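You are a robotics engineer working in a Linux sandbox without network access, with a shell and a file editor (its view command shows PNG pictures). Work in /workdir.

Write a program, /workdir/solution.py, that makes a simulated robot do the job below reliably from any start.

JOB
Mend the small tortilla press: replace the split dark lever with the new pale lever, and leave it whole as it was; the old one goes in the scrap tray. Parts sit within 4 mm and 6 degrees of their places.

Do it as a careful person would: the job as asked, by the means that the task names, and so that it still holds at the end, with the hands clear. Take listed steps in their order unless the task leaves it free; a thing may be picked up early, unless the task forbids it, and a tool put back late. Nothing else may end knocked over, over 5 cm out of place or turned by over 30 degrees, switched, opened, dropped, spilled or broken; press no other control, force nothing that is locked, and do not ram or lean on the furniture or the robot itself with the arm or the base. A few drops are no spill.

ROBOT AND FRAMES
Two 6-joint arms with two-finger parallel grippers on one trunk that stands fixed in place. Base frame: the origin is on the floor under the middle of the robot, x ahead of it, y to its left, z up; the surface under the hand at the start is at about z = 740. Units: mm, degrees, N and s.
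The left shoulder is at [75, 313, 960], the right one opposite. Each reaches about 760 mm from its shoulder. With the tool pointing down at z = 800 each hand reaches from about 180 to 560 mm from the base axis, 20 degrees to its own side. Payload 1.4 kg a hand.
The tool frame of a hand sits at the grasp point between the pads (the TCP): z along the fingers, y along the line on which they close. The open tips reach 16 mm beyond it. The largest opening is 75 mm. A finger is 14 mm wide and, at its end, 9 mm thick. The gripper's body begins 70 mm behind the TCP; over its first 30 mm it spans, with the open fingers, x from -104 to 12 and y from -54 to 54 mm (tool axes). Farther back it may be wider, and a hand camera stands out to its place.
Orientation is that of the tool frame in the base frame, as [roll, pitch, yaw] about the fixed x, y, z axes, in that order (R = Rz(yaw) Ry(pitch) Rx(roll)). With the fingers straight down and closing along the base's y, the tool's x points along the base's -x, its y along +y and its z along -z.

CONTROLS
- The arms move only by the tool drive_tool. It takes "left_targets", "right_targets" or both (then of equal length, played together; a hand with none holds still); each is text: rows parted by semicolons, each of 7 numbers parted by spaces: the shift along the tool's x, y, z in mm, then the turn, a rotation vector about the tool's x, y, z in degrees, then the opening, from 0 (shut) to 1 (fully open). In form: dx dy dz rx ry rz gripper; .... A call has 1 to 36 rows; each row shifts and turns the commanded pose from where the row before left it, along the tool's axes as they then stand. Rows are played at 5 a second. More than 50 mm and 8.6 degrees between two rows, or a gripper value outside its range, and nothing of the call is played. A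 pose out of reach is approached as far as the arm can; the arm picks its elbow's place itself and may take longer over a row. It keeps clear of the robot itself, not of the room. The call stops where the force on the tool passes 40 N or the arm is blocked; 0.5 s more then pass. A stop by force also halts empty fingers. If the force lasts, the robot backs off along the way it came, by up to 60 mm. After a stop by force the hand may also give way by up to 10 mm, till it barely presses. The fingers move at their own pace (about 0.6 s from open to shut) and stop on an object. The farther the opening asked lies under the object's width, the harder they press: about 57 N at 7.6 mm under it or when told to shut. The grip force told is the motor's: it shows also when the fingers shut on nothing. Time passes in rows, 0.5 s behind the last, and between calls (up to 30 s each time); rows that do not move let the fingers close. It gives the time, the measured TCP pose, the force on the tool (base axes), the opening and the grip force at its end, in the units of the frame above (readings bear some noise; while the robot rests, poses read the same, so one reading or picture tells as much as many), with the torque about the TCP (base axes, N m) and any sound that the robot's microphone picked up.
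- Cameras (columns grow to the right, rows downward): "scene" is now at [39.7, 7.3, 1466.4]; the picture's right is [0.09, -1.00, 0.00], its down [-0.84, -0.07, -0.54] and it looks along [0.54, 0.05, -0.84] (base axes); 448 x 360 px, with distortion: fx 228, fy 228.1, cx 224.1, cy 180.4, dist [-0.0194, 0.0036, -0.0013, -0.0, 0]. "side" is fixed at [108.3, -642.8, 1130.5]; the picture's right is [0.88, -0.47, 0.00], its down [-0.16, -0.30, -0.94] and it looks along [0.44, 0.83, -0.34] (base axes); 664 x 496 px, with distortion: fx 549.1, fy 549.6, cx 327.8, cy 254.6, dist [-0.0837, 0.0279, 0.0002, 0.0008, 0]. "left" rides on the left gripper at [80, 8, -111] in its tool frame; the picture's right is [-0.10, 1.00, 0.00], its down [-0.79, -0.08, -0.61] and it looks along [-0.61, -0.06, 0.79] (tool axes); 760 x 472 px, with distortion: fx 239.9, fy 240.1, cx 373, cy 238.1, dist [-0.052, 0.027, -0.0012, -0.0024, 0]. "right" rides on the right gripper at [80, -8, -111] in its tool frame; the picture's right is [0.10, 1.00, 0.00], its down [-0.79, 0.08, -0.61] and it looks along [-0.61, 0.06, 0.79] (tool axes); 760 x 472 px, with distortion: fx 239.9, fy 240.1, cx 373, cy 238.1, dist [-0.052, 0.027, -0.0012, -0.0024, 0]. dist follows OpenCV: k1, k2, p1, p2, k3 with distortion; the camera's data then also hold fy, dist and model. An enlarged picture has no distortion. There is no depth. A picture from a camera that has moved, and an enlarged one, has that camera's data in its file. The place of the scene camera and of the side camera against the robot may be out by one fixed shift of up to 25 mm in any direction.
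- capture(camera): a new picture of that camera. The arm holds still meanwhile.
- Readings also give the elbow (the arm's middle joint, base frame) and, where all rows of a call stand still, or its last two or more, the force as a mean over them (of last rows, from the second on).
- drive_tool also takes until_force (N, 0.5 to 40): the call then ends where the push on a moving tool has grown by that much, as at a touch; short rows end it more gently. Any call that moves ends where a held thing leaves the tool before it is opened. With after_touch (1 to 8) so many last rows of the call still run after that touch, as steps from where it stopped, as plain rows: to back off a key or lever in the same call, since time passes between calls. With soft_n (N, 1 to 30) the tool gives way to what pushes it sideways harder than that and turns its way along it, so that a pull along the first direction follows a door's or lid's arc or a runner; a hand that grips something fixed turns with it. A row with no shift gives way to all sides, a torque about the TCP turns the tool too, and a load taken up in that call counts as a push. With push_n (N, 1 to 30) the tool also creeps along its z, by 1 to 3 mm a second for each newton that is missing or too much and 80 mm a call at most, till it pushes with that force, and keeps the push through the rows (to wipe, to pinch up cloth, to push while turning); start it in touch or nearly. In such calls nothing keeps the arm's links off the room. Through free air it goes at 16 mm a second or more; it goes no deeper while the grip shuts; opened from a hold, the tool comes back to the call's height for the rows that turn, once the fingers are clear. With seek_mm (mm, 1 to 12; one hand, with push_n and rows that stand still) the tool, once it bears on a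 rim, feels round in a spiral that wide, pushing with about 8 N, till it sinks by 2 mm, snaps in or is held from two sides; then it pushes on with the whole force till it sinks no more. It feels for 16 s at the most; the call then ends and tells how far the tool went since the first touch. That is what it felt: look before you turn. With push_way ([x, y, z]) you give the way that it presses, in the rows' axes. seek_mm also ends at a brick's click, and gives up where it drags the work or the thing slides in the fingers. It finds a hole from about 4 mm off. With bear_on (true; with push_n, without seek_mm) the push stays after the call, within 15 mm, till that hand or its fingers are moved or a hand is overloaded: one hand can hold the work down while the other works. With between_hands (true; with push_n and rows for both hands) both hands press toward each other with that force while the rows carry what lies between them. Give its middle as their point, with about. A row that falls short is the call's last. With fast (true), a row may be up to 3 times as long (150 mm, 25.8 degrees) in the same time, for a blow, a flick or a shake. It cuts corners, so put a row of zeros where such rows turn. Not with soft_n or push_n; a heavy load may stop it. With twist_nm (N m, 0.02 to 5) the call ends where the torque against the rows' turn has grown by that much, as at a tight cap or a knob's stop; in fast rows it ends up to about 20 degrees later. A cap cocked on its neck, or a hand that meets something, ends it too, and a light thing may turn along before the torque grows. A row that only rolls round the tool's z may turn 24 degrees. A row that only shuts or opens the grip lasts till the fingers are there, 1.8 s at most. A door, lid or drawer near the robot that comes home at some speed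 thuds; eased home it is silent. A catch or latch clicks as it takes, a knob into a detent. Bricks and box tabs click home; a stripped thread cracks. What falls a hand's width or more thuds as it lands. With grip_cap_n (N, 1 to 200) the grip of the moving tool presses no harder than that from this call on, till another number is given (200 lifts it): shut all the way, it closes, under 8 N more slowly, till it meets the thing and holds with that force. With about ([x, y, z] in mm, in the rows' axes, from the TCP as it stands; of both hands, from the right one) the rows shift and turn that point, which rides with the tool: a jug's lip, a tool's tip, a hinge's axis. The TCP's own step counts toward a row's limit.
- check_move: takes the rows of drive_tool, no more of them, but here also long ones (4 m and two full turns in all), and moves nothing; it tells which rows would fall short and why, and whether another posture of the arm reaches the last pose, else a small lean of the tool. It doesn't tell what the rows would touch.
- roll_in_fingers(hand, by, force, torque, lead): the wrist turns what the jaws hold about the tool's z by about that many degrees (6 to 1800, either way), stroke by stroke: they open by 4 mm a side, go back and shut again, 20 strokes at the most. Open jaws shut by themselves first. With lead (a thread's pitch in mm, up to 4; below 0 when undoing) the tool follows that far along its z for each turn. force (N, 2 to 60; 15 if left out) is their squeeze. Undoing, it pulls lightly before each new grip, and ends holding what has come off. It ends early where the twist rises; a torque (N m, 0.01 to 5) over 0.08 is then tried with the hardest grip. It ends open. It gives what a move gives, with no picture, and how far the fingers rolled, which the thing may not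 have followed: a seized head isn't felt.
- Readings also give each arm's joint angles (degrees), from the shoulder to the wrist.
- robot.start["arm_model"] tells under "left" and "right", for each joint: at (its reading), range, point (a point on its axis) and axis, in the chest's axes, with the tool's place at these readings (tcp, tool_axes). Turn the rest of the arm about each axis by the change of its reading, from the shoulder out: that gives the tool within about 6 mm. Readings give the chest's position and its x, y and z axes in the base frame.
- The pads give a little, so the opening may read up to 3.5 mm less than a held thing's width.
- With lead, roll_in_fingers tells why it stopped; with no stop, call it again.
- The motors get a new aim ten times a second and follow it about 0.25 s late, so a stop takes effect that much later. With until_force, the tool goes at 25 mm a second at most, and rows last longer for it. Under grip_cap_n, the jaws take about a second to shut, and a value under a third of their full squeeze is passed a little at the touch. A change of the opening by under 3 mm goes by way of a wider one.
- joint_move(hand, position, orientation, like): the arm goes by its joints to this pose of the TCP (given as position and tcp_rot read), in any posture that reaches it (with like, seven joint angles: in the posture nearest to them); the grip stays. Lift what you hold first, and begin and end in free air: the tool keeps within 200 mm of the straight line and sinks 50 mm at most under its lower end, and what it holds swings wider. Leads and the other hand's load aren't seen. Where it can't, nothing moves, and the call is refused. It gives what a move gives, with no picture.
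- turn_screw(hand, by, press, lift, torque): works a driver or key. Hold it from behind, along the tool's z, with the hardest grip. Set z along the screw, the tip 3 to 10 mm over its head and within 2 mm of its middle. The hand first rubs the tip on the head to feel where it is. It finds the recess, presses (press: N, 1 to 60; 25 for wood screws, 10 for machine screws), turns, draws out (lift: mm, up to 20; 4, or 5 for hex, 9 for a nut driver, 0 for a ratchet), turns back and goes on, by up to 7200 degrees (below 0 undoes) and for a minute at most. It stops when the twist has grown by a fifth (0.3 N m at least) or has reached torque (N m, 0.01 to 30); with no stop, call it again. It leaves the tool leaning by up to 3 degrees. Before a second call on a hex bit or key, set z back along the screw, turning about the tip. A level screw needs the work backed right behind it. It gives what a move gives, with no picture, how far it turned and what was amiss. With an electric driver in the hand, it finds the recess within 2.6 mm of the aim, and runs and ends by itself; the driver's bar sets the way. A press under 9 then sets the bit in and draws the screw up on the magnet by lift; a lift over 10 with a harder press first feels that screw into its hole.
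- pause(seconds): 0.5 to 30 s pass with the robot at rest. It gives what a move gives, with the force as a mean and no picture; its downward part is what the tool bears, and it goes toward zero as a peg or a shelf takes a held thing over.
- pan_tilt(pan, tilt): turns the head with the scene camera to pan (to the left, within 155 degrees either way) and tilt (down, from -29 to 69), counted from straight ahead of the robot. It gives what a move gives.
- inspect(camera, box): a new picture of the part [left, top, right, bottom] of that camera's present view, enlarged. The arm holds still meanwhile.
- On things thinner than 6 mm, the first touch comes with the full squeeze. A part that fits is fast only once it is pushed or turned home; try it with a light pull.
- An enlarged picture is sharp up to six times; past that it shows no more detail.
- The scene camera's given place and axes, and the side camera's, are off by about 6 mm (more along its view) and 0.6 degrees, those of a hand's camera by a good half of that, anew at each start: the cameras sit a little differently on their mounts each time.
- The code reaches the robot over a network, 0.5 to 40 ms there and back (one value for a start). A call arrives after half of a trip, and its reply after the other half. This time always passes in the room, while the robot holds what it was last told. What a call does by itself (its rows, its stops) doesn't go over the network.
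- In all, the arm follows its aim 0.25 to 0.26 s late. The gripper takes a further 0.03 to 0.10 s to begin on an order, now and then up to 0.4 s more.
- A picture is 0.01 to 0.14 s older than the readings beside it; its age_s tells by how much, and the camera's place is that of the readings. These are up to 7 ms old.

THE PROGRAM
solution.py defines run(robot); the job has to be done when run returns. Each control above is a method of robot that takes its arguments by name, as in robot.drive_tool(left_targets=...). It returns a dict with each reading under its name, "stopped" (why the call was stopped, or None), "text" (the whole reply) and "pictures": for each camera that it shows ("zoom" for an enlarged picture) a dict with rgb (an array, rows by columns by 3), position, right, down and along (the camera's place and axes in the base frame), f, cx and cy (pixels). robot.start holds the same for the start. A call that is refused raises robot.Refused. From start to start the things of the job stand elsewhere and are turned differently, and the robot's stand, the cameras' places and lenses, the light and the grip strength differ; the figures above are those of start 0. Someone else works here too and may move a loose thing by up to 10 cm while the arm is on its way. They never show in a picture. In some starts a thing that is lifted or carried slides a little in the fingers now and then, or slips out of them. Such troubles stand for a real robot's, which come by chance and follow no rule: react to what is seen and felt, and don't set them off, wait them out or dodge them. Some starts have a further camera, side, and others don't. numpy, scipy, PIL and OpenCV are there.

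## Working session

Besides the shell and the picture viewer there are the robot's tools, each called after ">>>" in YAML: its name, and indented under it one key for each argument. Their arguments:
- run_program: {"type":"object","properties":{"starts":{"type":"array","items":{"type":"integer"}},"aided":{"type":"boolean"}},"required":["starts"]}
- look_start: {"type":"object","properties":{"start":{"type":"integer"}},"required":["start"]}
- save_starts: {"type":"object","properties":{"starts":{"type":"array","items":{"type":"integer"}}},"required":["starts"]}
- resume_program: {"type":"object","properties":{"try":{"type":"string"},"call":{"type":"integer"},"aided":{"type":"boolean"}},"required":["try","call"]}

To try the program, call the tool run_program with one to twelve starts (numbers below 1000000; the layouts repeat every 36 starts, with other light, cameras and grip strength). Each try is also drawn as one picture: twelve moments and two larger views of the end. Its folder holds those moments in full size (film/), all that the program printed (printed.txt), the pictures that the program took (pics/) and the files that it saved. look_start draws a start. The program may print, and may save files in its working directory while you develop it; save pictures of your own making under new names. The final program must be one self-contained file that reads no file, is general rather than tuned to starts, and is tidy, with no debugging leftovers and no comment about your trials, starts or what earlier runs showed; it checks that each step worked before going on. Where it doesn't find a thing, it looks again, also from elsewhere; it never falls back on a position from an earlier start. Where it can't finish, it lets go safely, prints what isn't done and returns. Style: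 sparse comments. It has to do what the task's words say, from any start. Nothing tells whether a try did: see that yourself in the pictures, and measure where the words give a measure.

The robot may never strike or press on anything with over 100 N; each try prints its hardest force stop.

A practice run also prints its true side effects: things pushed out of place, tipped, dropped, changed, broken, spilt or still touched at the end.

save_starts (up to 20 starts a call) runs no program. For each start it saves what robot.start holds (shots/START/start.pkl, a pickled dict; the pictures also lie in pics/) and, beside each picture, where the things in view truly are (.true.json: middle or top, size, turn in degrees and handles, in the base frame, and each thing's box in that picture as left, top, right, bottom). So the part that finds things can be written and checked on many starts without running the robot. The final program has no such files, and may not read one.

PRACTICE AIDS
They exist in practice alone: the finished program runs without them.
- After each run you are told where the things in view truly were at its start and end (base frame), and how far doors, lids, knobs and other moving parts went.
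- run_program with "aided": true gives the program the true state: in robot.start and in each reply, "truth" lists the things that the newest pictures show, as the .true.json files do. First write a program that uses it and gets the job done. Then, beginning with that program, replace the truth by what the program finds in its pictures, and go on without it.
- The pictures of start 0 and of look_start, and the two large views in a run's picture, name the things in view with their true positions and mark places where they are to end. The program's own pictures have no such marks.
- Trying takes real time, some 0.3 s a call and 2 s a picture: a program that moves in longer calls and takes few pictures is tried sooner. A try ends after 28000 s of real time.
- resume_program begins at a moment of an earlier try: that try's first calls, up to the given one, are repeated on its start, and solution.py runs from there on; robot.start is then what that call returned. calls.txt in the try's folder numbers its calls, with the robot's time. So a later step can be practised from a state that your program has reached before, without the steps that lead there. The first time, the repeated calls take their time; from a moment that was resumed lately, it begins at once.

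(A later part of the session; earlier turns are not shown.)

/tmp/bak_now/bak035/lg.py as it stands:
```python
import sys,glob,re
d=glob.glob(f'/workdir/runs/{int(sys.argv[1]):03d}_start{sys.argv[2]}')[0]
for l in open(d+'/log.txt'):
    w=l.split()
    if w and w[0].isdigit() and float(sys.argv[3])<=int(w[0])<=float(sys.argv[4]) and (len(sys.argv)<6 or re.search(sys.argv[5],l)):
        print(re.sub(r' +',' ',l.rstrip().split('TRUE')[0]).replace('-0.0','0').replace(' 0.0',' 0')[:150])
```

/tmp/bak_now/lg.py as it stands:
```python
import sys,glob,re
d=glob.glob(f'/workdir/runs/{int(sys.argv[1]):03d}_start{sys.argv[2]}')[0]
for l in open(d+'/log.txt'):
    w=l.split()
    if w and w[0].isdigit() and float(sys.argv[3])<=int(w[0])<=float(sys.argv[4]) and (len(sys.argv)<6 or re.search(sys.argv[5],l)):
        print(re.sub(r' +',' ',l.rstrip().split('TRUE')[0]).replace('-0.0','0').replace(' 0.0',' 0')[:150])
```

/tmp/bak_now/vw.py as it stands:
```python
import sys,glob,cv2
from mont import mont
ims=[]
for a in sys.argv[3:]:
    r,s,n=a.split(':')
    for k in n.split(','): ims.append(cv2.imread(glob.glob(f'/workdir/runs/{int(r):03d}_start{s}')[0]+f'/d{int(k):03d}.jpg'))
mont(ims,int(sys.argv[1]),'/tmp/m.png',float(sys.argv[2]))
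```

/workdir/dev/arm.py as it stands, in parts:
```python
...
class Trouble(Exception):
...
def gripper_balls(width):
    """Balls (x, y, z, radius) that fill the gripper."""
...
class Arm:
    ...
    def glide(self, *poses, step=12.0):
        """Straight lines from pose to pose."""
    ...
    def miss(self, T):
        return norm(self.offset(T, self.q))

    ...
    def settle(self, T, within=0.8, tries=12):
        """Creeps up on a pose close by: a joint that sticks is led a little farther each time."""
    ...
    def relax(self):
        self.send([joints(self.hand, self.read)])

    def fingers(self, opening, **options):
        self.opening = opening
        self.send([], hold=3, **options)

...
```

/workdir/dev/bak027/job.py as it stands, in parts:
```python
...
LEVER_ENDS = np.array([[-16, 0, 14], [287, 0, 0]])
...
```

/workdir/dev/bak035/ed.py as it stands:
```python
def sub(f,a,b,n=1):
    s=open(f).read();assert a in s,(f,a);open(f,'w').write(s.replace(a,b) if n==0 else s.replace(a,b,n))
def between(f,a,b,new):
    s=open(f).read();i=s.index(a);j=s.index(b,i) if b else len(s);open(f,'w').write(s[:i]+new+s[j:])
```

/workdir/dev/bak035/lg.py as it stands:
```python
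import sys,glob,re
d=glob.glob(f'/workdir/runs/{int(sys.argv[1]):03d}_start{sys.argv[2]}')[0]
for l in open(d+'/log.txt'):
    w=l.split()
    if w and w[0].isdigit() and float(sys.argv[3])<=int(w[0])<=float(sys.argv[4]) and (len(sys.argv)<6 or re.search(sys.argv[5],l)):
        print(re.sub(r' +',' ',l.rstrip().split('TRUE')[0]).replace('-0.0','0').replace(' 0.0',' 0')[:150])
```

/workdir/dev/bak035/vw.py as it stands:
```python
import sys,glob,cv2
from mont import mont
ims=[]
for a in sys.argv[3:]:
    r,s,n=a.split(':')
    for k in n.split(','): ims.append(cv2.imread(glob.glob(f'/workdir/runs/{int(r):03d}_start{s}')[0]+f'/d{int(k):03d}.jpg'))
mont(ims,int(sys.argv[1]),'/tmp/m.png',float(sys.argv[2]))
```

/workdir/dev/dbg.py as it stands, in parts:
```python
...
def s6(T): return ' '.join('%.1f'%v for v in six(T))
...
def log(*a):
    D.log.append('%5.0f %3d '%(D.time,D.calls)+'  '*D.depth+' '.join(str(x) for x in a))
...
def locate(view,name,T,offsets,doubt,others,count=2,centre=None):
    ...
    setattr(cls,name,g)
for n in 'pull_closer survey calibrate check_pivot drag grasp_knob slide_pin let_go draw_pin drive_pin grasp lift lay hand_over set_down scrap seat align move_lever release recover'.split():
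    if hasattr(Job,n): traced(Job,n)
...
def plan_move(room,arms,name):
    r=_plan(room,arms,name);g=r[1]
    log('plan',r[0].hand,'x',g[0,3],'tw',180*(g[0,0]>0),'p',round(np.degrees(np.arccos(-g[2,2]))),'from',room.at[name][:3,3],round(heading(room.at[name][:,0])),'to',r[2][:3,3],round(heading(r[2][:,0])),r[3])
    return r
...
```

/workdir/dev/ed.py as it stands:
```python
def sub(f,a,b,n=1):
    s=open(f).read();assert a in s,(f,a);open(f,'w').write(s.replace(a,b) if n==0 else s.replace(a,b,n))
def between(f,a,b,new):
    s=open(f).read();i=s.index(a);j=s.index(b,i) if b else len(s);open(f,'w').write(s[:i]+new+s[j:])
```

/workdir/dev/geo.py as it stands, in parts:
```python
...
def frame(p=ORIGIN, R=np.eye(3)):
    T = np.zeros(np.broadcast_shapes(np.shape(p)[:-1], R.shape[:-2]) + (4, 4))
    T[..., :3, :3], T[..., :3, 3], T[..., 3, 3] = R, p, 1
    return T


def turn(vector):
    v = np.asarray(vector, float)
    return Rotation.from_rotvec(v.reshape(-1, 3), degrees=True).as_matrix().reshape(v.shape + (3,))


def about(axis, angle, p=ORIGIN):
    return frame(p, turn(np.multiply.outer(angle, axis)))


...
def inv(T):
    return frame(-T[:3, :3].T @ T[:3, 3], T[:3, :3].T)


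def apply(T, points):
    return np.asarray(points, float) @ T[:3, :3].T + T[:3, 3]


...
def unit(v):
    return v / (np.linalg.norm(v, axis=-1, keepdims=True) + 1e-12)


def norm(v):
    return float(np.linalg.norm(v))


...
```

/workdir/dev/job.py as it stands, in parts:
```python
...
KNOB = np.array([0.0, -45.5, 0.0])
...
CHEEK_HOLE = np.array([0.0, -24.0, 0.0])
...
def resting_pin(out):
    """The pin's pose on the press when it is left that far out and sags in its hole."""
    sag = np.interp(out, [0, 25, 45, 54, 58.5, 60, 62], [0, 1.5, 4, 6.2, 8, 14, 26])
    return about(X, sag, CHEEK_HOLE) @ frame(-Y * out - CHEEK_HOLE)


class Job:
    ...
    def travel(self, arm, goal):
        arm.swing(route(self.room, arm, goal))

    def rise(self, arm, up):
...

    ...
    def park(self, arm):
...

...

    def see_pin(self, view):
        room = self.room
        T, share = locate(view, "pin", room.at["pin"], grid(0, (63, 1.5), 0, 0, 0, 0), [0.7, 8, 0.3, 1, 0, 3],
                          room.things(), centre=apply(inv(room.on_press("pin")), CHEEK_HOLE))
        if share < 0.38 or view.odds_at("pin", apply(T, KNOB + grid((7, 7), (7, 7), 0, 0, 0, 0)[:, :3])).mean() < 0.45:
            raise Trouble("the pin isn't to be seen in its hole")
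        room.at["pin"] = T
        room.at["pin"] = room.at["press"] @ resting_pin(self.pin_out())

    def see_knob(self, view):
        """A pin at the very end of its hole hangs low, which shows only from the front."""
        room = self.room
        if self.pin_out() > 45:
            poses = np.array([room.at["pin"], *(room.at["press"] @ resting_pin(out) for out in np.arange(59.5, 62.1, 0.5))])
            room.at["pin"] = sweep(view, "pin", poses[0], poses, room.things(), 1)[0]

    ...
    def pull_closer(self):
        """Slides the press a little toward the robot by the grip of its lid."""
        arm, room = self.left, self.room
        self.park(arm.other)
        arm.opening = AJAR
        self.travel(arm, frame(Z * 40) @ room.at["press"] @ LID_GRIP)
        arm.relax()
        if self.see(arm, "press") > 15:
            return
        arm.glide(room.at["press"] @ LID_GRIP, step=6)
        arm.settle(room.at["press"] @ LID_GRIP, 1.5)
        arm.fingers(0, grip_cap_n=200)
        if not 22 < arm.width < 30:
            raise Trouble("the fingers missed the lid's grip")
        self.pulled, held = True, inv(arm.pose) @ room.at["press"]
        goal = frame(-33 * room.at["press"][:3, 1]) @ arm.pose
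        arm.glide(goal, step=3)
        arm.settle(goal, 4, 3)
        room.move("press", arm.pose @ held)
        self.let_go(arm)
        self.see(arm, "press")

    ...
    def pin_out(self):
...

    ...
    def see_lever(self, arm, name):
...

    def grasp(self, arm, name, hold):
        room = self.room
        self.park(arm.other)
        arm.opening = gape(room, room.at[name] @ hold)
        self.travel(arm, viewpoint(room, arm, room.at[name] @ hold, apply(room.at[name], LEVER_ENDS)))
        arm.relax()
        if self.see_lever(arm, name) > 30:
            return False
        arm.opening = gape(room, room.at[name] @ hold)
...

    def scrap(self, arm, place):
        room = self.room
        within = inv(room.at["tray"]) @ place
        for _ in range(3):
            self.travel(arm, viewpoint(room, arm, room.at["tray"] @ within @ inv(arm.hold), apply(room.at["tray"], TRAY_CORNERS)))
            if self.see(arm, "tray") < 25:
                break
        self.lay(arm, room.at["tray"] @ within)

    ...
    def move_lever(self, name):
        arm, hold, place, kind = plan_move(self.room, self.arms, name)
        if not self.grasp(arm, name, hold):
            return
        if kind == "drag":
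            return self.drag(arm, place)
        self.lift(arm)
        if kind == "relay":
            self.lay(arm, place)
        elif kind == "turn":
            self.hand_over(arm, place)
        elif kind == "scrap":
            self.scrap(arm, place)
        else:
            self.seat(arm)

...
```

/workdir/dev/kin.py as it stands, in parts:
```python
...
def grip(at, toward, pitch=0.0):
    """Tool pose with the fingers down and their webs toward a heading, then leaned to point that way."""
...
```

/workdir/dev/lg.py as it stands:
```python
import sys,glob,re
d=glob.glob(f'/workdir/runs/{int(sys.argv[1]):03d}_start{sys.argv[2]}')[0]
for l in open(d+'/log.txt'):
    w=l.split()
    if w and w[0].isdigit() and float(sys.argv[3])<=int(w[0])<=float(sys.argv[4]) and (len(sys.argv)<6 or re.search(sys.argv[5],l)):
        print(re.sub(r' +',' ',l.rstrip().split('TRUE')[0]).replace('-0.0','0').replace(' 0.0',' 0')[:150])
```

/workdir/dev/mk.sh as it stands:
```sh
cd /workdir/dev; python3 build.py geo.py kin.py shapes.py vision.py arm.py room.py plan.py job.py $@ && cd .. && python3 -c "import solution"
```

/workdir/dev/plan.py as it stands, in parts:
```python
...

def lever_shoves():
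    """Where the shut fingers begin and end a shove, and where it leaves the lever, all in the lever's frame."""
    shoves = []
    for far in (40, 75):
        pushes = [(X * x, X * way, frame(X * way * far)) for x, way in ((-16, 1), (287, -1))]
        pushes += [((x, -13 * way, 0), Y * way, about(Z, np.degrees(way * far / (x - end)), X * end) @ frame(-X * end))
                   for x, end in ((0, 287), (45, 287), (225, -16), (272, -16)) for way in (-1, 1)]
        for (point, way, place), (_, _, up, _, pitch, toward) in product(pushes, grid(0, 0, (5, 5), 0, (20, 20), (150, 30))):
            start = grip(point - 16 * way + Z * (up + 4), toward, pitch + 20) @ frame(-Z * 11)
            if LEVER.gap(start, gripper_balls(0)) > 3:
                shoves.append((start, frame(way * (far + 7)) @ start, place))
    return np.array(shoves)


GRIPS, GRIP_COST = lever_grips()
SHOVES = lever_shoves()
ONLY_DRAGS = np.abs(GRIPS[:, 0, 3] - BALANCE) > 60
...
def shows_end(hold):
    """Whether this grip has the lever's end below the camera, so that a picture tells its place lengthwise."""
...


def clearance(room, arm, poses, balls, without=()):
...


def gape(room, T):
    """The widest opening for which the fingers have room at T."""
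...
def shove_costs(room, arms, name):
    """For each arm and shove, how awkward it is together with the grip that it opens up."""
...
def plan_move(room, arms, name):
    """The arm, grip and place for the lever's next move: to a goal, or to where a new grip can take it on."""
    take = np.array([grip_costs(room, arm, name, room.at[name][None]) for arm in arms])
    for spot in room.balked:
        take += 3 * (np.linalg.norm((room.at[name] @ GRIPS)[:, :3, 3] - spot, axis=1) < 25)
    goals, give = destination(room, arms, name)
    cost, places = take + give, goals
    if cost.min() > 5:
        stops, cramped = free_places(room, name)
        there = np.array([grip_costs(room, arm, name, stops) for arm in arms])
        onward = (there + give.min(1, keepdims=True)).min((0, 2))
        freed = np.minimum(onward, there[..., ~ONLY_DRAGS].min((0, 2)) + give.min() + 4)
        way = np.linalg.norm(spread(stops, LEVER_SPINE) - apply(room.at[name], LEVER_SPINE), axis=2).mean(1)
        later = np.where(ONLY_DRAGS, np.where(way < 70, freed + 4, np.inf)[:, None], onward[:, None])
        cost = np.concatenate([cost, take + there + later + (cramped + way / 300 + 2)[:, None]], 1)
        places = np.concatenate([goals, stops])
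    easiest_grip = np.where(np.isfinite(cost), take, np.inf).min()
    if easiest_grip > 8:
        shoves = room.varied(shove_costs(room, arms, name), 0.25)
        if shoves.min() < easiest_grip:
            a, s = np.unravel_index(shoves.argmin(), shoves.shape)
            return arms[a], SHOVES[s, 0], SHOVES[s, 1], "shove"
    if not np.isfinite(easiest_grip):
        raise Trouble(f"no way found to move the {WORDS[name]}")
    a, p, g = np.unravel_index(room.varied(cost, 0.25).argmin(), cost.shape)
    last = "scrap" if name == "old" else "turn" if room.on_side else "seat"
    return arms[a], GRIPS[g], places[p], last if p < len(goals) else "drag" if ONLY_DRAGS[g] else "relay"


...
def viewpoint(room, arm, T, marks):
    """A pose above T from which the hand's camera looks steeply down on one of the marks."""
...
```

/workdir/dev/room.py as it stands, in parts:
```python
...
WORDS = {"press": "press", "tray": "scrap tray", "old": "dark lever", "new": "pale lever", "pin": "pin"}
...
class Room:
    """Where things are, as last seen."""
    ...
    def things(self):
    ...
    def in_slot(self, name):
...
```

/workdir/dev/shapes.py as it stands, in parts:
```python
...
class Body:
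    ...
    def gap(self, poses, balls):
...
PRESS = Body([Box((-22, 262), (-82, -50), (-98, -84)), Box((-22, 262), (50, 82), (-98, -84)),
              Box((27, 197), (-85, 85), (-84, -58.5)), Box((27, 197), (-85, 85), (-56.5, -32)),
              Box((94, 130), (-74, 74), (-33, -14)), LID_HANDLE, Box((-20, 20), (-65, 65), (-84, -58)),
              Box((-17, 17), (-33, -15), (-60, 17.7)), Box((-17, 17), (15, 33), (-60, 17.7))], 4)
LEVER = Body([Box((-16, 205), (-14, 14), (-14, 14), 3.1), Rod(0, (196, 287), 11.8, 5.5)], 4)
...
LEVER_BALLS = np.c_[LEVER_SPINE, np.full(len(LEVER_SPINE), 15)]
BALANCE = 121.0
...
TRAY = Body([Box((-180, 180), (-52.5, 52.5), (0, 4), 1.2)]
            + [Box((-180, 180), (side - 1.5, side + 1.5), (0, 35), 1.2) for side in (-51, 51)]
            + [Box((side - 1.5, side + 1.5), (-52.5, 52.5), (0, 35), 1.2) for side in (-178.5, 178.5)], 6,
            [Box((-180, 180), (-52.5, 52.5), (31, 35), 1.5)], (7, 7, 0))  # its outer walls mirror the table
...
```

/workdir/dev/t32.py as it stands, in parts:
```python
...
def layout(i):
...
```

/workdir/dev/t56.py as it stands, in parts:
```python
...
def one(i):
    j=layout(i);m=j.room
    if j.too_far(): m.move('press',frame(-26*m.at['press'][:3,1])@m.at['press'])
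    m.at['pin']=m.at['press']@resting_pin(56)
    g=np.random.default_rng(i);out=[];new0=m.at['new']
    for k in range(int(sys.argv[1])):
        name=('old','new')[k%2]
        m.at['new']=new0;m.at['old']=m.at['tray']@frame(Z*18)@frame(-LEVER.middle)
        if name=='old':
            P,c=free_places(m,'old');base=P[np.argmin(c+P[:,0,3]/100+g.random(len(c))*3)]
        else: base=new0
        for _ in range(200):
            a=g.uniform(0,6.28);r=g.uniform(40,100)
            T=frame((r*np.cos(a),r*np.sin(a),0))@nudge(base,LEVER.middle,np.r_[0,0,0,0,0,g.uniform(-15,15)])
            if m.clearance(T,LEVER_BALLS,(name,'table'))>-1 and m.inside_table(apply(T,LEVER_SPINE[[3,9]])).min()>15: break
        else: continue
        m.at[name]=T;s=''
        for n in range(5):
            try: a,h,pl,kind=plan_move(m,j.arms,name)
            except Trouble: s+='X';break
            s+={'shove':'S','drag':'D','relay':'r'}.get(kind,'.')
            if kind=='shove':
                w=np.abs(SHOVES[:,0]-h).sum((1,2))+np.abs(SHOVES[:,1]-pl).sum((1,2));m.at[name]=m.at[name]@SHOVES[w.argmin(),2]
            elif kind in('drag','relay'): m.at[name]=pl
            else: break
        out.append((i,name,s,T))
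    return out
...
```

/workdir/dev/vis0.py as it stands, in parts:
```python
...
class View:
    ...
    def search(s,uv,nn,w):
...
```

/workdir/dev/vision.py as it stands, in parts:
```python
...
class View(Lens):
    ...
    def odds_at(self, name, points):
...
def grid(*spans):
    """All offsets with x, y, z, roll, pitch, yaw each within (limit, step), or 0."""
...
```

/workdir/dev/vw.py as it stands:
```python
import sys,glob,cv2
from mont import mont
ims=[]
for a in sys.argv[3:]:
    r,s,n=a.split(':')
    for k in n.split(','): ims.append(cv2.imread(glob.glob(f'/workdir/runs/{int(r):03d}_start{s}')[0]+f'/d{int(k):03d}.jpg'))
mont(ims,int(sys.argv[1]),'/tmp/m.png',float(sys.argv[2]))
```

View /tmp/m.png

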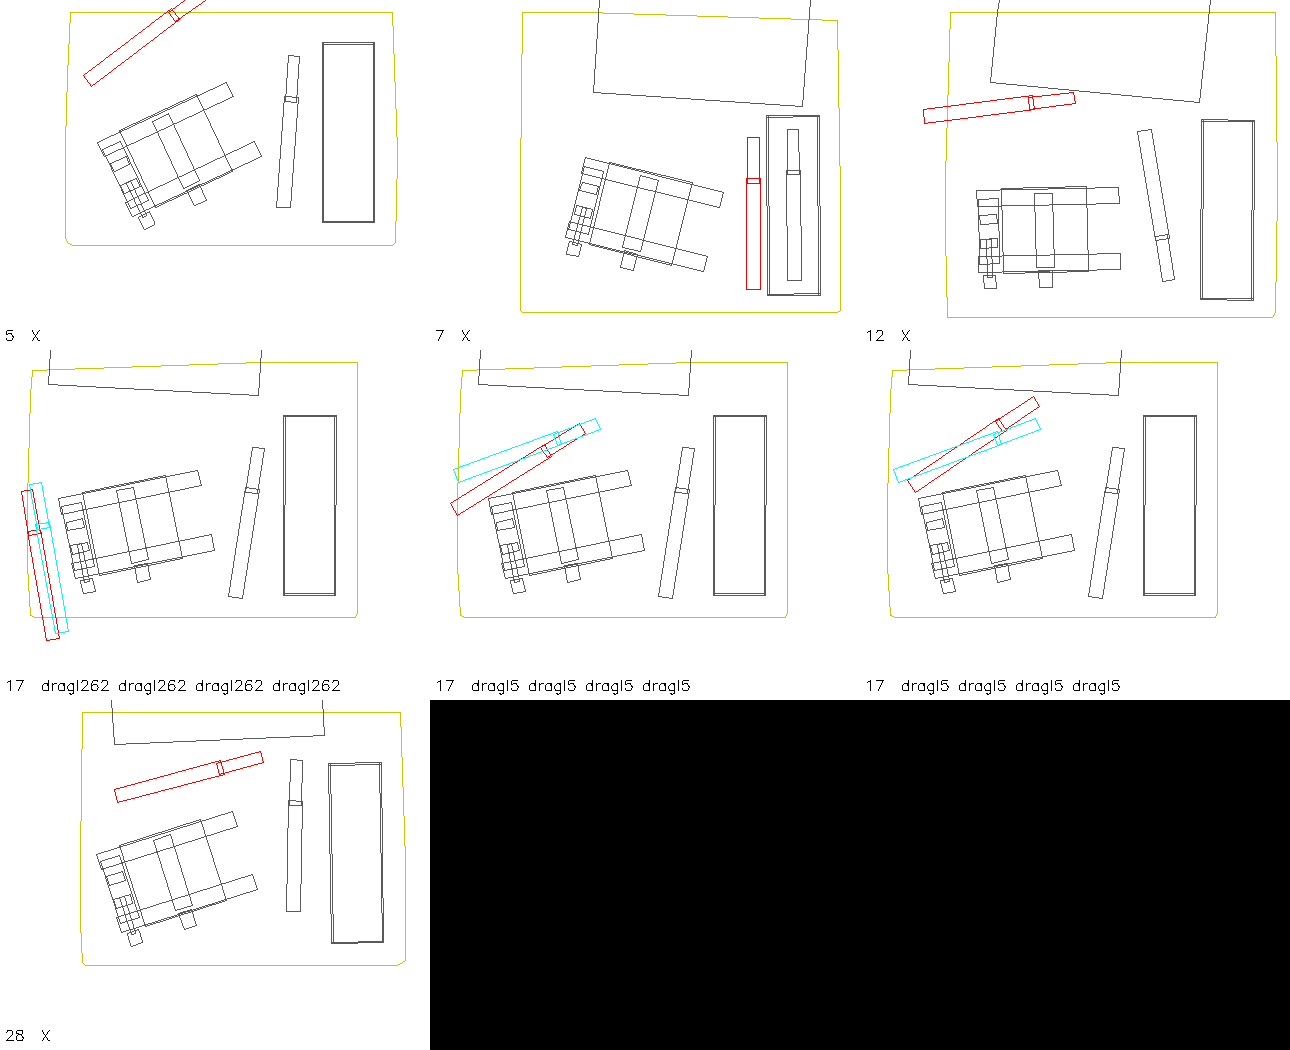

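```bash
cd /workdir/dev; cat > t58.py <<'E'
from job import *
import glob,re
tot=0
for l in sorted(glob.glob('/workdir/runs/0[2-4]*_start*/log.txt')):
    t=open(l).read()
    if 'DROP' in t or 'ROLLED' in t or not re.search(r'hunt new.*\[\(\[',t): continue
    tot+=1
    seen={};held=set();ev=[]
    for ln in t.split('\n'):
        m=re.search(r'hunt (\w+) .*\[\(\[(.*)\], (.*)\)\]',ln)
        k=re.search(r'grasp \w+ (\w+)',ln)
        if k: cur=k.group(1)
        if re.search(r' lift ',ln): held.add(cur)
        if m:
            n=m.group(1);p=np.array(eval('['+m.group(2)+']'));yaw=float(m.group(3))
            if n in seen and n not in held and norm(p-seen[n][0])>32: ev.append((n,p-seen[n][0],yaw-seen[n][1],p,yaw))
            seen[n]=(p,yaw)
            if ev and ev[-1][0]==n and len(ev[-1])==5 and n=='new':
                T=about(Z,yaw,p)@frame(-LEVER.middle);tr=about(Z,seen['tray'][1]+90,(*seen['tray'][0][:2],740));P=about(Z,seen['press'][1],(*seen['press'][0][:2],838))@frame(-X*120)
                B=np.c_[np.outer(np.linspace(-4,275,60),X),np.full(60,14)]
                ev[-1]+=('tray gap %.0f press gap %.0f'%(TRAY.gap(inv(tr)@T,B),PRESS.gap(inv(P)@T,B)),)
    for e in ev: print(l[14:-8],e[0],e[1][:2],round(e[2]),e[5:] )
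print(tot)
E
python3 t58.py
```

```text
023_start2 old [-30.   1.] -360 ()
024_start24 new [-65.  53.] 0 ('tray gap 98 press gap 54',)
024_start7 new [-96.  14.] 2 ('tray gap 33 press gap 12',)
025_start11 new [-46.  42.] 5 ('tray gap 75 press gap 21',)
025_start13 old [ 137. -401.] 266 ()
026_start20 press [35. 27.] -1 ()
026_start20 new [-123.  213.] -139 ('tray gap 215 press gap -14',)
026_start6 new [ 22. -56.] -4 ('tray gap -2 press gap 80',)
027_start25 old [ 128. -503.] -30 ()
027_start28 new [-96.  14.] 0 ('tray gap 68 press gap 51',)
027_start31 new [-34. -73.] -10 ('tray gap 19 press gap 111',)
027_start31 new [-84. 231.] 95 ('tray gap 124 press gap 56',)
033_start41 new [-55.   9.] 1 ('tray gap 55 press gap 29',)
034_start41 new [-76. -10.] -2 ('tray gap 29 press gap 50',)
035_start41 new [-88.   2.] -1 ('tray gap 43 press gap 39',)
036_start76 new [-49. -69.] -11 ('tray gap 8 press gap 146',)
039_start106 new [ 52. -24.] -3 ('tray gap 4 press gap 91',)
040_start109 new [-74.  35.] 4 ('tray gap 77 press gap -1',)
041_start128 new [-29.  87.] 23 ('tray gap 128 press gap 32',)
047_start208 new [-54.  37.] 4 ('tray gap 91 press gap 30',)
158
```

```bash
cd /workdir/dev; cat > /tmp/ed3.py <<'E'
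import sys; sys.path.insert(0,'/workdir/dev')
from ed import *
between('plan.py','def lever_shoves','GRIPS, GRIP_COST = ','''def lever_shoves():
    """Where the shut fingers begin and end a shove, and where it leaves the lever, all in the lever's frame."""
    pushes = [(x, 0, turn(Z * slant) @ X * np.sign(BALANCE - x)) for x in (-16, 287) for slant in (-25, 0, 25)]
    pushes += [(x, -13 * side, Y * side) for x in (0, 45, 225, 272) for side in (-1, 1)]
    shoves = []
    for (x, y, way), far in product(pushes, (40, 75)):
        other_end = X * (287 if x < BALANCE else -16)
        place = about(Z, np.degrees(far * way[1] / (x - other_end[0])), other_end + X * far * way[0]) @ frame(-other_end)
        for up, pitch, toward in product((-1, 9), (0, 20, 40), range(0, 360, 30)):
            start = grip([x, y, up] - 16 * np.round(way), toward, pitch) @ frame(-Z * 11)
            if LEVER.gap(start, gripper_balls(0)) > 3:
                shoves.append((start, frame(far * way + 7 * np.round(way)) @ start, place))
    return np.array(shoves)


''')
sub('plan.py','''        freed = np.minimum(onward, there[..., ~ONLY_DRAGS].min((0, 2)) + give.min() + 4)
''','''        regrip = there[..., ~ONLY_DRAGS].min((0, 2))
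        freed = np.minimum(onward, regrip + give.min() + 4)
''')
sub('plan.py','''        later = np.where(ONLY_DRAGS, np.where(way < 70, freed + 4, np.inf)[:, None], onward[:, None])
''','''        helps = (way < 70) & (regrip < take[..., ~ONLY_DRAGS].min() - 1)
        later = np.where(ONLY_DRAGS, np.where(helps, freed + 4, np.inf)[:, None], onward[:, None])
''')
E
python3 /tmp/ed3.py; sed -i "s/name=('old','new')\[k%2\]/name=sys.argv[2]/; s/base=P\[np.argmin(c+P\[:,0,3\]\/100+g.random(len(c))\*3)\]/base=P[np.argmin(c+P[:,0,3]\/30+g.random(len(c))*3)]/; s/r=g.uniform(40,100)/r=g.uniform(55,100)/; s/g.uniform(-15,15)/g.uniform(-12,12)/" t56.py
python3 - <<'E'
s=open('/workdir/dev/t56.py').read()
s=s.replace("        m.at[name]=T;s=''\n","        if name=='new' and m.clearance(T,LEVER_BALLS,(name,'table'))>25: continue\n        m.at[name]=T;s=''\n")
open('/workdir/dev/t56.py','w').write(s)
E
timeout 570 python3 t56.py 14 new
```

```text
1698
```

```bash
cd /workdir/dev; export OMP_NUM_THREADS=1 OPENBLAS_NUM_THREADS=1; cat > /tmp/ed4.py <<'E'
import sys; sys.path.insert(0,'/workdir/dev')
from ed import *
between('job.py','    def grasp(self, arm, name, hold):','        arm.fingers(0, grip_cap_n=200)\n        if not 21','''    def reach(self, arm, name, hold, shut=False):
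        """Brings the fingers to a pose at a lever, by sight. Tells whether the lever lay where it was thought to."""
        room = self.room
        self.park(arm.other)
        arm.opening = 0 if shut else gape(room, room.at[name] @ hold)
        self.travel(arm, viewpoint(room, arm, room.at[name] @ hold, apply(room.at[name], LEVER_ENDS)))
        arm.relax()
        if self.see_lever(arm, name) > 30:
            return False
        arm.opening = 0 if shut else gape(room, room.at[name] @ hold)
        self.travel(arm, frame(Z * 32) @ room.at[name] @ hold)
        arm.relax()
        from_above = room.at[name]
        if self.see_lever(arm, name) > 15:
            return False
        if not shows_end(hold):
            room.at[name] = room.at[name] @ frame(X * (inv(room.at[name]) @ from_above)[0, 3])
        goal = room.at[name] @ hold
        arm.settle(frame(Z * 30) @ goal, max(arm.opening - 28, 8) / 4, 5)
        arm.glide(goal, step=7)
        if arm.miss(goal) < 13:
            arm.settle(goal, 0.9 if room.in_slot(name) else 1.5)
        if arm.miss(goal) > 7:
            room.balked.append(goal[:3, 3])
            raise Trouble(f"the hand doesn't get to the {WORDS[name]}")
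        return True

    def grasp(self, arm, name, hold):
        room = self.room
        if not self.reach(arm, name, hold):
            return False
''')
sub('job.py','''    def scrap(self, arm, place):''','''    def shove(self, arm, name, start, end):
        """Pushes a lever with the shut fingers out of a place where they can't take it."""
        if self.reach(arm, name, start, shut=True):
            begun, goal = arm.pose, self.room.at[name] @ end
            arm.glide(goal, step=4)
            arm.glide(frame(Z * 4 + 8 * unit((begun - goal)[:3, 3])) @ arm.pose, step=4)
            self.rise(arm, 50)
            raise Trouble(f"the {WORDS[name]} had to be shoved free")

    def scrap(self, arm, place):''')
sub('job.py','''        if not self.grasp(arm, name, hold):
            return
        if kind == "drag":''','''        if kind == "shove":
            return self.shove(arm, name, hold, place)
        if not self.grasp(arm, name, hold):
            return
        if kind == "drag":''')
sub('dbg.py',"check_pivot drag grasp_knob","check_pivot drag shove grasp_knob")
E
python3 /tmp/ed4.py; sh mk.sh dbg.py; grep -n "^ *9[0-9] \|^ *10[0-9] " ../runs/047_start204/calls.txt | cut -c1-100 | head -20; cat > t59.py <<'E'
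from t32 import *
import time,cProfile
j=layout(7);m=j.room;m.at['pin']=m.at['press']@resting_pin(56);m.at['old']=m.at['tray']@frame(Z*18)@frame(-LEVER.middle)
m.at['new']=about(Z,0,(392,-227,754))@frame(-LEVER.middle)
t=time.time();c=shove_costs(m,j.arms,'new');print(time.time()-t,c.min())
t=time.time();a,h,p,k=plan_move(m,j.arms,'new');print(time.time()-t,a.hand,s6(h),s6(p),k)
E
python3 t59.py
```

```text
90:90 166.7 s drive_tool
91:91 167.4 s drive_tool
92:92 168.5 s drive_tool
93:93 169.8 s drive_tool
94:94 171.7 s drive_tool
95:95 177.9 s drive_tool
96:96 186.0 s drive_tool
97:97 186.7 s drive_tool
98:98 186.7 s capture
99:99 188.5 s drive_tool
100:100 189.2 s drive_tool
101:101 190.3 s drive_tool
102:102 192.2 s drive_tool
103:103 200.4 s drive_tool
104:104 200.4 s inspect
105:105 205.1 s inspect
106:106 208.2 s inspect
107:107 209.9 s inspect
108:108 216.3 s drive_tool
109:109 217.0 s drive_tool
0.35494518280029297 4.334381358122295
3.381697416305542 right [ -32.     0.    20.    90.  -155.9   -0. ] [  43.    31.7   20.    90.  -155.9   -0. ] shove
```

>>> resume_program:
  try: "047_start204"
  call: 103
  aided: true

```text
start 204: the program ran to its end; ended at 701 s after 270 calls; force stops 0; side effects: none; picture: runs/048_start204/film.png
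truly, at the start (base frame, mm): small tortilla press middle [558.0, 182.0, 798.0], turned -101.0 degrees; new pale lever middle [506.0, -64.0, 754.0], turned 170.0 degrees; red-knobbed pivot pin middle [573.0, 301.0, 838.0], turned -101.0 degrees; split dark lever middle [555.0, 167.0, 838.0], turned -101.0 degrees; mend tray top [512.0, -200.0, 744.0], turned -90.0 degrees; small tortilla press lid middle [558.0, 190.0, 797.0], turned to -0.0 degrees (shut 0.0, open 105.0); scrap tray middle [512.0, -200.0, 757.0], turned -90.0 degrees
truly, at the end (base frame, mm): small tortilla press middle [532.0, 187.0, 798.0], turned -101.0 degrees; new pale lever middle [530.0, 172.0, 838.0], turned -101.0 degrees; red-knobbed pivot pin middle [548.0, 306.0, 838.0], turned -101.0 degrees; split dark lever middle [505.0, -199.0, 758.0], turned 180.0 degrees; mend tray top [512.0, -200.0, 744.0], turned -90.0 degrees; small tortilla press lid middle [532.0, 195.0, 797.0], turned to -0.0 degrees (shut 0.0, open 105.0)
truly, parts that move: small tortilla press lid turns from 0 (shut) to 105 (open) degrees: -0 at the start, -0 to 1.2 on the way, -0 at the end
t244 check_pivot Setback: the dark lever isn't between the cheeks.
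t303 shove Setback: the dark lever had to be shoved free.
t368 lift Setback: the dark lever doesn't come up.
Done: the pale lever is pinned in the press and the dark one lies in the scrap tray.
```

```bash
cd /workdir/dev; python3 lg.py 48 204 260 440 | grep -v "hunt press\|hunt tray\|hunt new\|hole"; python3 lg.py 48 204 270 380 '#' | awk '{print $3}' | uniq | tr '\n' ' '
```

```text
 269 33 #10 press q0.74 c0.91 d -2.8 -1.5 0.4 -0.1 0.2 -0.2
 269 33 #10 pin q0.53 c0.40 d 0.3 -50.5 0 0 0 -0.5
 269 33 fork out 50.5 
 274 36 #11 press q0.73 c0.93 d 1.3 0.6 0.5 0.1 -0.1 0
 274 36 #11 pin q0.83 c0.44 d 0.2 -4.0 0 0 0 0.4
 274 36 fork out 54.5 
 274 37 #12 press q0.72 c0.92 d 0 -0.1 -0.1 0 0 0
 274 37 #12 pin q0.79 c0.44 d 0.3 -0.5 0 0 0 0.5
 274 37 fork out 55.0 
 274 37 move_lever old
 274 37 plan left x 268.464668146724 tw 0 p 40 from [458.5 351.4 754. ] -95 to [268.5 -59.1 17.4] -120 shove
 274 37 shove left old
 286 40 #13 old q0.72 c0.78 d -3.5 -16.0 6.6 0 0 2.0
 290 43 #14 old q0.70 c0.70 d 3.5 2.1 -3.1 0 0.2 0.2
 292 45 settle 1.9 [ 0.8 -0.6 -1.5] F [-1.4, 0.9, 0.6]
 295 47 settle 1.3 [ 1. 0.7 -0.1] F [0.1, -0.3, 1.0]
 304 50 !! shove Trouble('the dark lever had to be shoved free')
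 304 50 recover
 304 51 let_go left
 306 52 fingers 54.0 53.5 0
 308 54 survey
 315 57 hunt old [429.8 216.6 754. ] -113.7 [([407.0, 213.0, 754.0], -114.0)]
 315 58 hunt old [427.9 213.3 754. ] -113.7 [([407.0, 213.0, 754.0], -114.0)]
 315 59 check_pivot
 336 63 #19 press q0.70 c0.90 d -1.4 -1.5 -1.6 -0.1 -0.1 -0.2
 336 63 #19 pin q0.84 c0.44 d 0.4 -0.7 0 0.1 0 0.7
 336 63 fork out 55.7 
 336 63 move_lever old
 336 63 plan left x 160.0 tw 0 p 10 from [481.8 336.3 754. ] -114 to [381. 299.2 754. ] -100 relay
 336 63 grasp left old
 344 66 #20 old q0.83 c0.87 d 0.6 -4.6 0.4 0 -0.1 -0.1
 349 69 #21 old q0.93 c0.92 d 0.6 2.2 -2.2 0 0 -0.1
 352 71 settle 3.3 [ 0.4 -0.5 -3.2] F [-2.0, -0.5, -0.4]
 355 73 settle 1.5 [ 0.8 0.3 -1.2] F [-1.1, 0.8, 1.2]
 356 74 fingers 0 27.7 51.4
 356 74 lift left
 361 77 #22 old q0.48 c0.91 d 3.4 -1.7 -24.1 0 -7.2 0.5
 361 77 #22 old q0.87 c0.93 d -0.3 -1.7 1.7 0 -0.5 0.5
 361 77 hold [159. 0.4 20.9] pitch 9.5 w 27.2 on press -11.9 -142.5 -60.1 -0.3 -0.5 -12.0
 364 78 release left
 364 78 let_go left
 365 79 fingers 37.2 37.3 0.1
 366 80 fingers 54.0 54.1 0
 369 81 !! lift Trouble("the dark lever doesn't come up")
 369 81 recover
 369 82 let_go left
 371 83 fingers 64.1 64.2 0.1
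 372 84 fingers 54.0 54.4 0.1
 375 86 survey
 381 89 hunt old [388.6 223.9 754. ] -112.6 [([367.0, 222.0, 754.0], -113.0)]
 381 90 hunt old [387.3 222. 754. ] -112.7 [([367.0, 222.0, 754.0], -113.0)]
 381 91 check_pivot
 399 94 #27 press q0.74 c0.86 d -1.1 -1.0 0.5 0.2 0 0
 399 94 #27 pin q0.81 c0.44 d 0.2 -0.7 0 0 0 0.3
 399 94 fork out 56.5 
 399 94 move_lever old
 399 94 plan right x 160.0 tw 180 p 30 from [439.2 345.9 754. ] -113 to [ 667.9 -196.2 758. ] -179 scrap
 399 94 grasp right old
 415 98 #28 old q0.63 c0.74 d -16.1 -1.6 -0.5 0 0 0.1
 421 101 #29 old q0.84 c0.93 d 11.6 -0.7 1.3 0 0 0
 423 102 settle 2.6 [-0.4 -1.3 -2.1] F [2.8, 4.9, 0.3]
 428 106 settle 1.5 [-0.9 -0.4 -1. ] F [-2.3, -3.2, -0.1]
 429 107 fingers 0 27.3 51.1
 429 107 lift right
 432 109 #30 old q0.84 c0.80 d 10.0 -0.7 3.7 0 1.0 0.2
 432 109 hold [159.7 0. 8.2] pitch 28.9 w 27.3 on press -24.2 -141.7 -42.5 -0.3 0.2 -11.6
 432 109 scrap right
 440 111 #31 old q0.85 c0.77 d 10.6 0.7 -5.6 0 -1.8 -0.3
 440 111 hold [159.7 0. 9. ] pitch 30.8 w 27.3 on press 533.7 108.6 -41.3 -2.0 -2.7 -78.4
 440 111 #31 tray q0.93 c0.35 d 7.2 -0.5 -5.6 0 -0.1 -0.1
 440 111 lay right
#11 #12 #13 #14 #19 #20 #21 #22 
```

>>> resume_program:
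  try: "047_start215"
  call: 262
  aided: true

```text
start 215: the program ran to its end; ended at 806 s after 126 calls; force stops 0; side effects: none; picture: runs/049_start215/film.png
truly, at the start (base frame, mm): small tortilla press middle [357.0, 62.0, 798.0], turned -83.0 degrees; new pale lever middle [351.0, -132.0, 754.0], turned -5.0 degrees; red-knobbed pivot pin middle [334.0, 180.0, 838.0], turned -83.0 degrees; split dark lever middle [359.0, 47.0, 838.0], turned -83.0 degrees; mend tray top [362.0, -250.0, 744.0], turned -90.0 degrees; small tortilla press lid middle [354.0, 70.0, 797.0], turned to -0.0 degrees (shut 0.0, open 105.0); scrap tray middle [362.0, -250.0, 757.0], turned -90.0 degrees; leaflet middle [695.0, 48.0, 873.0], turned -85.0 degrees
truly, at the end (base frame, mm): small tortilla press middle [357.0, 62.0, 798.0], turned -83.0 degrees; new pale lever middle [359.0, 45.0, 838.0], turned -83.0 degrees; red-knobbed pivot pin middle [276.0, 173.0, 815.0], turned -77.0 degrees; split dark lever middle [359.0, -244.0, 758.0], turned 180.0 degrees; mend tray top [362.0, -250.0, 744.0], turned -90.0 degrees; scrap tray middle [362.0, -250.0, 757.0], turned -90.0 degrees
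truly, parts that move: small tortilla press lid turns from 0 (shut) to 105 (open) degrees: -0 at the start, -0 to -0 on the way, -0 at the end
t534 see_pin Setback: the pin isn't to be seen in its hole.
t558 see_pin Setback: the pin isn't to be seen in its hole.
t582 see_pin Setback: the pin isn't to be seen in its hole.
t605 see_pin Setback: the pin isn't to be seen in its hole.
t628 see_pin Setback: the pin isn't to be seen in its hole.
t653 see_pin Setback: the pin isn't to be seen in its hole.
t678 see_pin Setback: the pin isn't to be seen in its hole.
t700 see_pin Setback: the pin isn't to be seen in its hole.
t724 see_pin Setback: the pin isn't to be seen in its hole.
t745 see_pin Setback: the pin isn't to be seen in its hole.
t769 see_pin Setback: the pin isn't to be seen in its hole.
t790 see_pin Setback: the pin isn't to be seen in its hole.
Not done: the dark lever isn't seen in the scrap tray; the pale lever isn't seen in its place; the pin isn't seen to be home.
```

```bash
cd /workdir/dev; python3 lg.py 49 215 500 590 '#|fork|!!'; python3 vw.py 2 0.85 49:215:5,8
```

```text
 503 17 #3 press q0.77 c0.58 d 12.8 3.4 -10.2 -2.2 -2.7 2.1
 503 17 #3 press q0.79 c0.58 d -0.1 0.1 -0.1 -0.1 -0.1 0
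 521 22 #4 press q0.70 c0.68 d 24.9 7.8 0.9 1.3 -3.3 -4.7
 521 22 #4 press q0.70 c0.68 d 0 0.1 -0.1 0 0 -0.1
 521 22 #4 press q0.66 c0.70 d 25.1 6.1 1.3 4.4 -3.1 -4.7
 521 22 #4 press q0.70 c0.68 d -0.1 -1.1 1.1 1.0 -0.1 -0.2
 521 22 #4 press q0.69 c0.68 d 28.0 7.9 7.3 1.2 0.6 -4.8
 521 22 #4 press q0.70 c0.68 d -0.1 0 0.1 0 0 0
 521 22 #4 press q0.53 c0.69 d 24.9 7.1 -3.6 1.5 -4.6 -4.2
 521 22 #4 press q0.70 c0.68 d -2.9 0.6 -2.1 0.1 -2.8 -0.5
 521 22 #4 press q0.70 c0.68 d 24.9 10.6 -0.8 -2.6 -3.5 -4.6
 521 22 #4 press q0.70 c0.68 d -0.1 0.1 -0.1 0 0 0
 535 25 #5 press q0.70 c0.83 d -1.1 -1.4 0.1 0.5 0 -0.1
 535 25 #5 old q0.84 c0.07 d 1.3 0.3 0 0 0 -0.2
 535 25 #5 new q0.85 c0.65 d -0.8 0.4 0 0 0 0
 535 25 #5 pin q0.29 c0.08 d 0 -27.5 0 0 0 0.2
 535 25 !! see_pin Trouble("the pin isn't to be seen in its hole")
 559 34 #7 press q0.71 c0.83 d -1.3 -0.8 0.2 0.2 0.1 -0.2
 559 34 #7 old q0.80 c0.08 d 0.1 0.2 0 0 0 -0.1
 559 34 #7 new q0.84 c0.82 d 0 0.1 0 0 0.1 0
 559 34 #7 pin q0.48 c02 d 0 5.9 0 0 0 -0.1
 559 34 !! see_pin Trouble("the pin isn't to be seen in its hole")
 582 43 #9 press q0.76 c0.69 d -1.3 -0.9 0 -0.2 0 -0.1
 582 43 #9 old q0.81 c03 d 0.2 0.3 0.2 -0.1 -0.2 -0.1
 582 43 #9 new q0.81 c0.89 d 0.2 0.3 0.1 0 -0.2 -0.1
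 582 43 #9 pin q0.44 c0.04 d 0 -25.4 0 0 0 0
 582 43 !! see_pin Trouble("the pin isn't to be seen in its hole")
```

View /tmp/m.png

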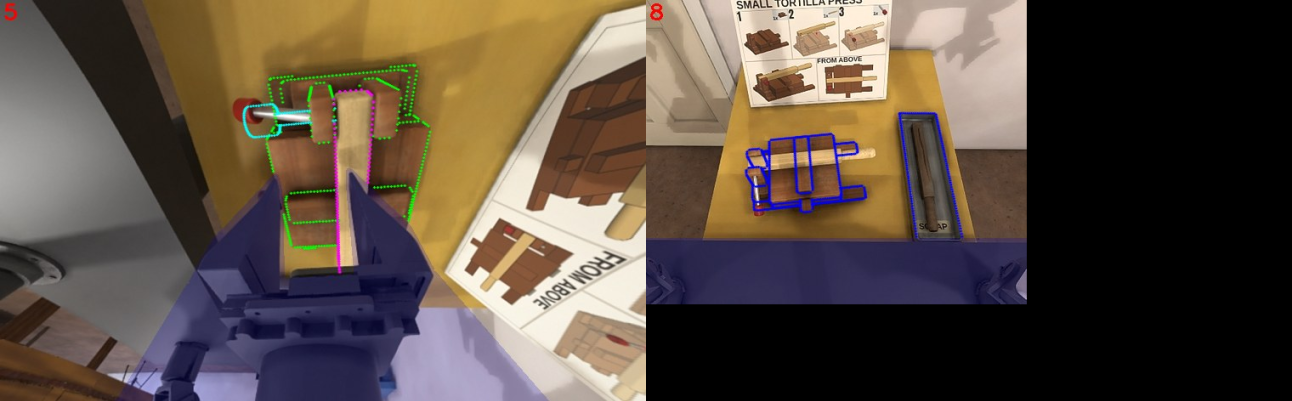

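```bash
cd /workdir/dev; cat > e15.py <<'E'
from dbg import *
_sv=Room.survey
def _s(self,glance):
    first='pin' not in self.at
    _sv(self,glance)
    if first:
        self.at['pin']=self.at['press']@resting_pin(57.5);del self.at['old'];_sv(self,glance)
Room.survey=_s
E
sh mk.sh dbg.py e15.py
```

```text
(no output)
```

>>> resume_program:
  try: "047_start215"
  call: 262
  aided: true

```text
start 215: the program ran to its end; ended at 921 s after 186 calls; force stops 0; side effects: none; picture: runs/050_start215/film.png
truly, at the start (base frame, mm): small tortilla press middle [357.0, 62.0, 798.0], turned -83.0 degrees; new pale lever middle [351.0, -132.0, 754.0], turned -5.0 degrees; red-knobbed pivot pin middle [334.0, 180.0, 838.0], turned -83.0 degrees; split dark lever middle [359.0, 47.0, 838.0], turned -83.0 degrees; mend tray top [362.0, -250.0, 744.0], turned -90.0 degrees; small tortilla press lid middle [354.0, 70.0, 797.0], turned to -0.0 degrees (shut 0.0, open 105.0); scrap tray middle [362.0, -250.0, 757.0], turned -90.0 degrees; leaflet middle [695.0, 48.0, 873.0], turned -85.0 degrees
truly, at the end (base frame, mm): small tortilla press middle [357.0, 62.0, 798.0], turned -83.0 degrees; new pale lever middle [359.0, 45.0, 838.0], turned -83.0 degrees; red-knobbed pivot pin middle [276.0, 173.0, 815.0], turned -77.0 degrees; split dark lever middle [359.0, -244.0, 758.0], turned 180.0 degrees; mend tray top [362.0, -250.0, 744.0], turned -90.0 degrees; scrap tray middle [362.0, -250.0, 757.0], turned -90.0 degrees
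truly, parts that move: small tortilla press lid turns from 0 (shut) to 105 (open) degrees: -0 at the start, -0 to -0 on the way, -0 at the end
t534 see_pin Setback: the pin isn't to be seen in its hole.
t563 see_pin Setback: the pin isn't to be seen in its hole.
t591 see_pin Setback: the pin isn't to be seen in its hole.
t618 see_pin Setback: the pin isn't to be seen in its hole.
t647 see_pin Setback: the pin isn't to be seen in its hole.
t672 see_pin Setback: the pin isn't to be seen in its hole.
t700 see_pin Setback: the pin isn't to be seen in its hole.
t752 settle Setback: the left arm fell short: out of reach.
t781 see_pin Setback: the pin isn't to be seen in its hole.
t811 see_pin Setback: the pin isn't to be seen in its hole.
t870 grasp_knob Setback: the press isn't where it was.
t900 see_pin Setback: the pin isn't to be seen in its hole.
Not done: the pale lever isn't seen in its place; the pin isn't seen to be home.
```

```bash
cd /workdir/dev; python3 lg.py 50 215 530 900 '#.* pin|fork|!!|settle|grasp_k|fingers'; python3 vw.py 2 0.85 50:215:8,11
```

```text
 535 27 #7 pin q0.25 c0.25 d -0.6 2.7 0 0 0 -0.9
 535 27 !! see_pin Trouble("the pin isn't to be seen in its hole")
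 538 29 fingers 54.0 54.0 0
 563 37 #10 pin q0.30 c0.23 d -0.4 1.0 0 0 0 -0.6
 563 37 !! see_pin Trouble("the pin isn't to be seen in its hole")
 566 39 fingers 54.0 54.0 0.1
 592 47 #13 pin q0.38 c0.20 d 0.1 2.0 0 0 0 0.1
 592 47 !! see_pin Trouble("the pin isn't to be seen in its hole")
 595 49 fingers 54.0 54.0 0.1
 619 57 #16 pin q0.38 c0.20 d -1.7 15.8 0 0.1 0 -2.8
 619 57 fork out 41.7 new 1.2 
 619 58 #17 pin q0.24 c0.14 d -0.2 -0.7 0 0 0 -0.8
 619 58 !! see_pin Trouble("the pin isn't to be seen in its hole")
 624 60 fingers 54.0 54.0 0
 647 68 #20 pin q0.29 c0.12 d -0.3 3.5 0 0 0 -0.8
 647 68 !! see_pin Trouble("the pin isn't to be seen in its hole")
 650 70 fingers 54.0 54.0 0
 673 78 #23 pin q0.28 c0.12 d -0.3 3.0 0 0 0 -0.8
 673 78 !! see_pin Trouble("the pin isn't to be seen in its hole")
 676 80 fingers 54.0 54.0 0
 700 88 #26 pin q0.33 c0.26 d -1.3 0.6 0 0.1 0 -3.4
 700 88 !! see_pin Trouble("the pin isn't to be seen in its hole")
 704 90 fingers 54.0 54.0 0
 727 98 #29 pin q0.63 c0.19 d -0.3 -7.7 0 0 0 -0.7
 727 98 fork out 49.5 new 1.3 
 727 99 #30 pin q0.50 c0.22 d -0.3 -1.0 0 0 0 -0.5
 727 99 fork out 50.4 new 1.3 
 727 99 grasp_knob
 748 109 settle 1.0 [0.3 0.8 0.4] F [0.9, -2.4, -0.5]
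 752 114 !! settle Trouble('the left arm fell short: out of reach')
 754 116 fingers 54.0 54.0 0.1
 782 125 #35 pin q0.64 c0.35 d -0.4 4.8 0 0 0 -0.6
 782 125 fork out 57.2 new 1.3 
 782 126 #36 pin q0.27 c0.20 d 0.2 1.4 0 0 0 0.2
 782 126 !! see_pin Trouble("the pin isn't to be seen in its hole")
 787 128 fingers 54.0 54.0 0.1
 812 136 #39 pin q0.27 c0.24 d -0.4 0.9 0 0 0 -0.7
 812 136 !! see_pin Trouble("the pin isn't to be seen in its hole")
 815 138 fingers 54.0 54.0 0
 840 146 #42 pin q0.46 c0.23 d -0.9 15.5 0 0 0 -1.4
 840 146 fork out 41.8 new 1.4 
 845 149 #43 pin q0.56 c0.20 d -0.1 -7.1 0 0 0 -0.3
 845 149 fork out 48.8 new 1.3 
 850 152 #44 pin q0.49 c0.39 d -1.0 1.0 0 0 0 -2.0
 850 152 fork out 47.8 new 1.4 
 850 152 grasp_knob
 867 160 settle 1.1 [0.2 0.5 0.9] F [-0.6, 0.2, 0]
 870 164 settle 1.4 [ 0.8 -0.8 -0.5] F [-1.3, -1.5, 1.5]
 870 165 !! grasp_knob Trouble("the press isn't where it was")
 873 167 fingers 54.0 54.0 0
 900 176 #50 pin q0.65 c0.36 d -0.4 4.8 0 0 0 -0.5
 900 176 fork out 57.2 new 1.2 
 900 177 #51 pin q0.38 c0.25 d -0.8 1.5 0 0 0 -1.2
 900 177 !! see_pin Trouble("the pin isn't to be seen in its hole")
```

View /tmp/m.png

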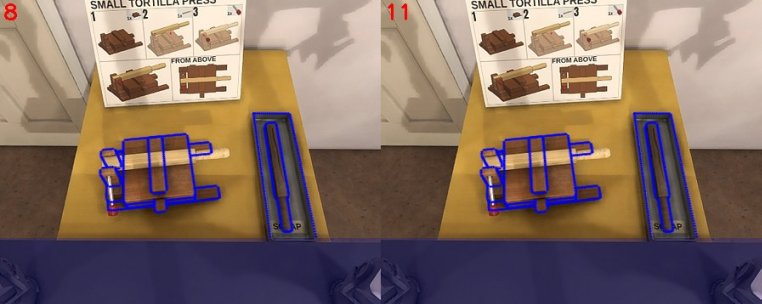

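```bash
cd /workdir/dev; cat > /tmp/ed5.py <<'E'
import sys; sys.path.insert(0,'/workdir/dev')
from ed import *
sub('job.py','[0, 25, 45, 54, 58.5, 60, 62], [0, 1.5, 4, 6.2, 8, 14, 26]','[0, 25, 45, 54, 58.5, 60, 65], [0, 1.5, 4, 6.2, 8, 14, 38]')
sub('job.py','np.arange(59.5, 62.1, 0.5)','np.arange(59.5, 65, 0.5)')
between('job.py','    def see_pin(self, view):','    def see_knob','''    def see_pin(self, view):
        room = self.room
        for guess in (room.at["pin"], room.at["press"] @ resting_pin(63)):
            T, share = locate(view, "pin", guess, grid(0, (63, 1.5), 0, 0, 0, 0), [0.7, 8, 0.3, 1, 0, 3],
                              room.things(), centre=apply(inv(guess) @ room.at["press"], CHEEK_HOLE))
            if share > 0.38 and view.odds_at("pin", apply(T, KNOB + grid((7, 7), (7, 7), 0, 0, 0, 0)[:, :3])).mean() > 0.45:
                room.at["pin"] = T
                room.at["pin"] = room.at["press"] @ resting_pin(self.pin_out())
                return
        raise Trouble("the pin isn't to be seen in its hole")

''')
E
python3 /tmp/ed5.py; sh mk.sh dbg.py e15.py
```

```text
(no output)
```

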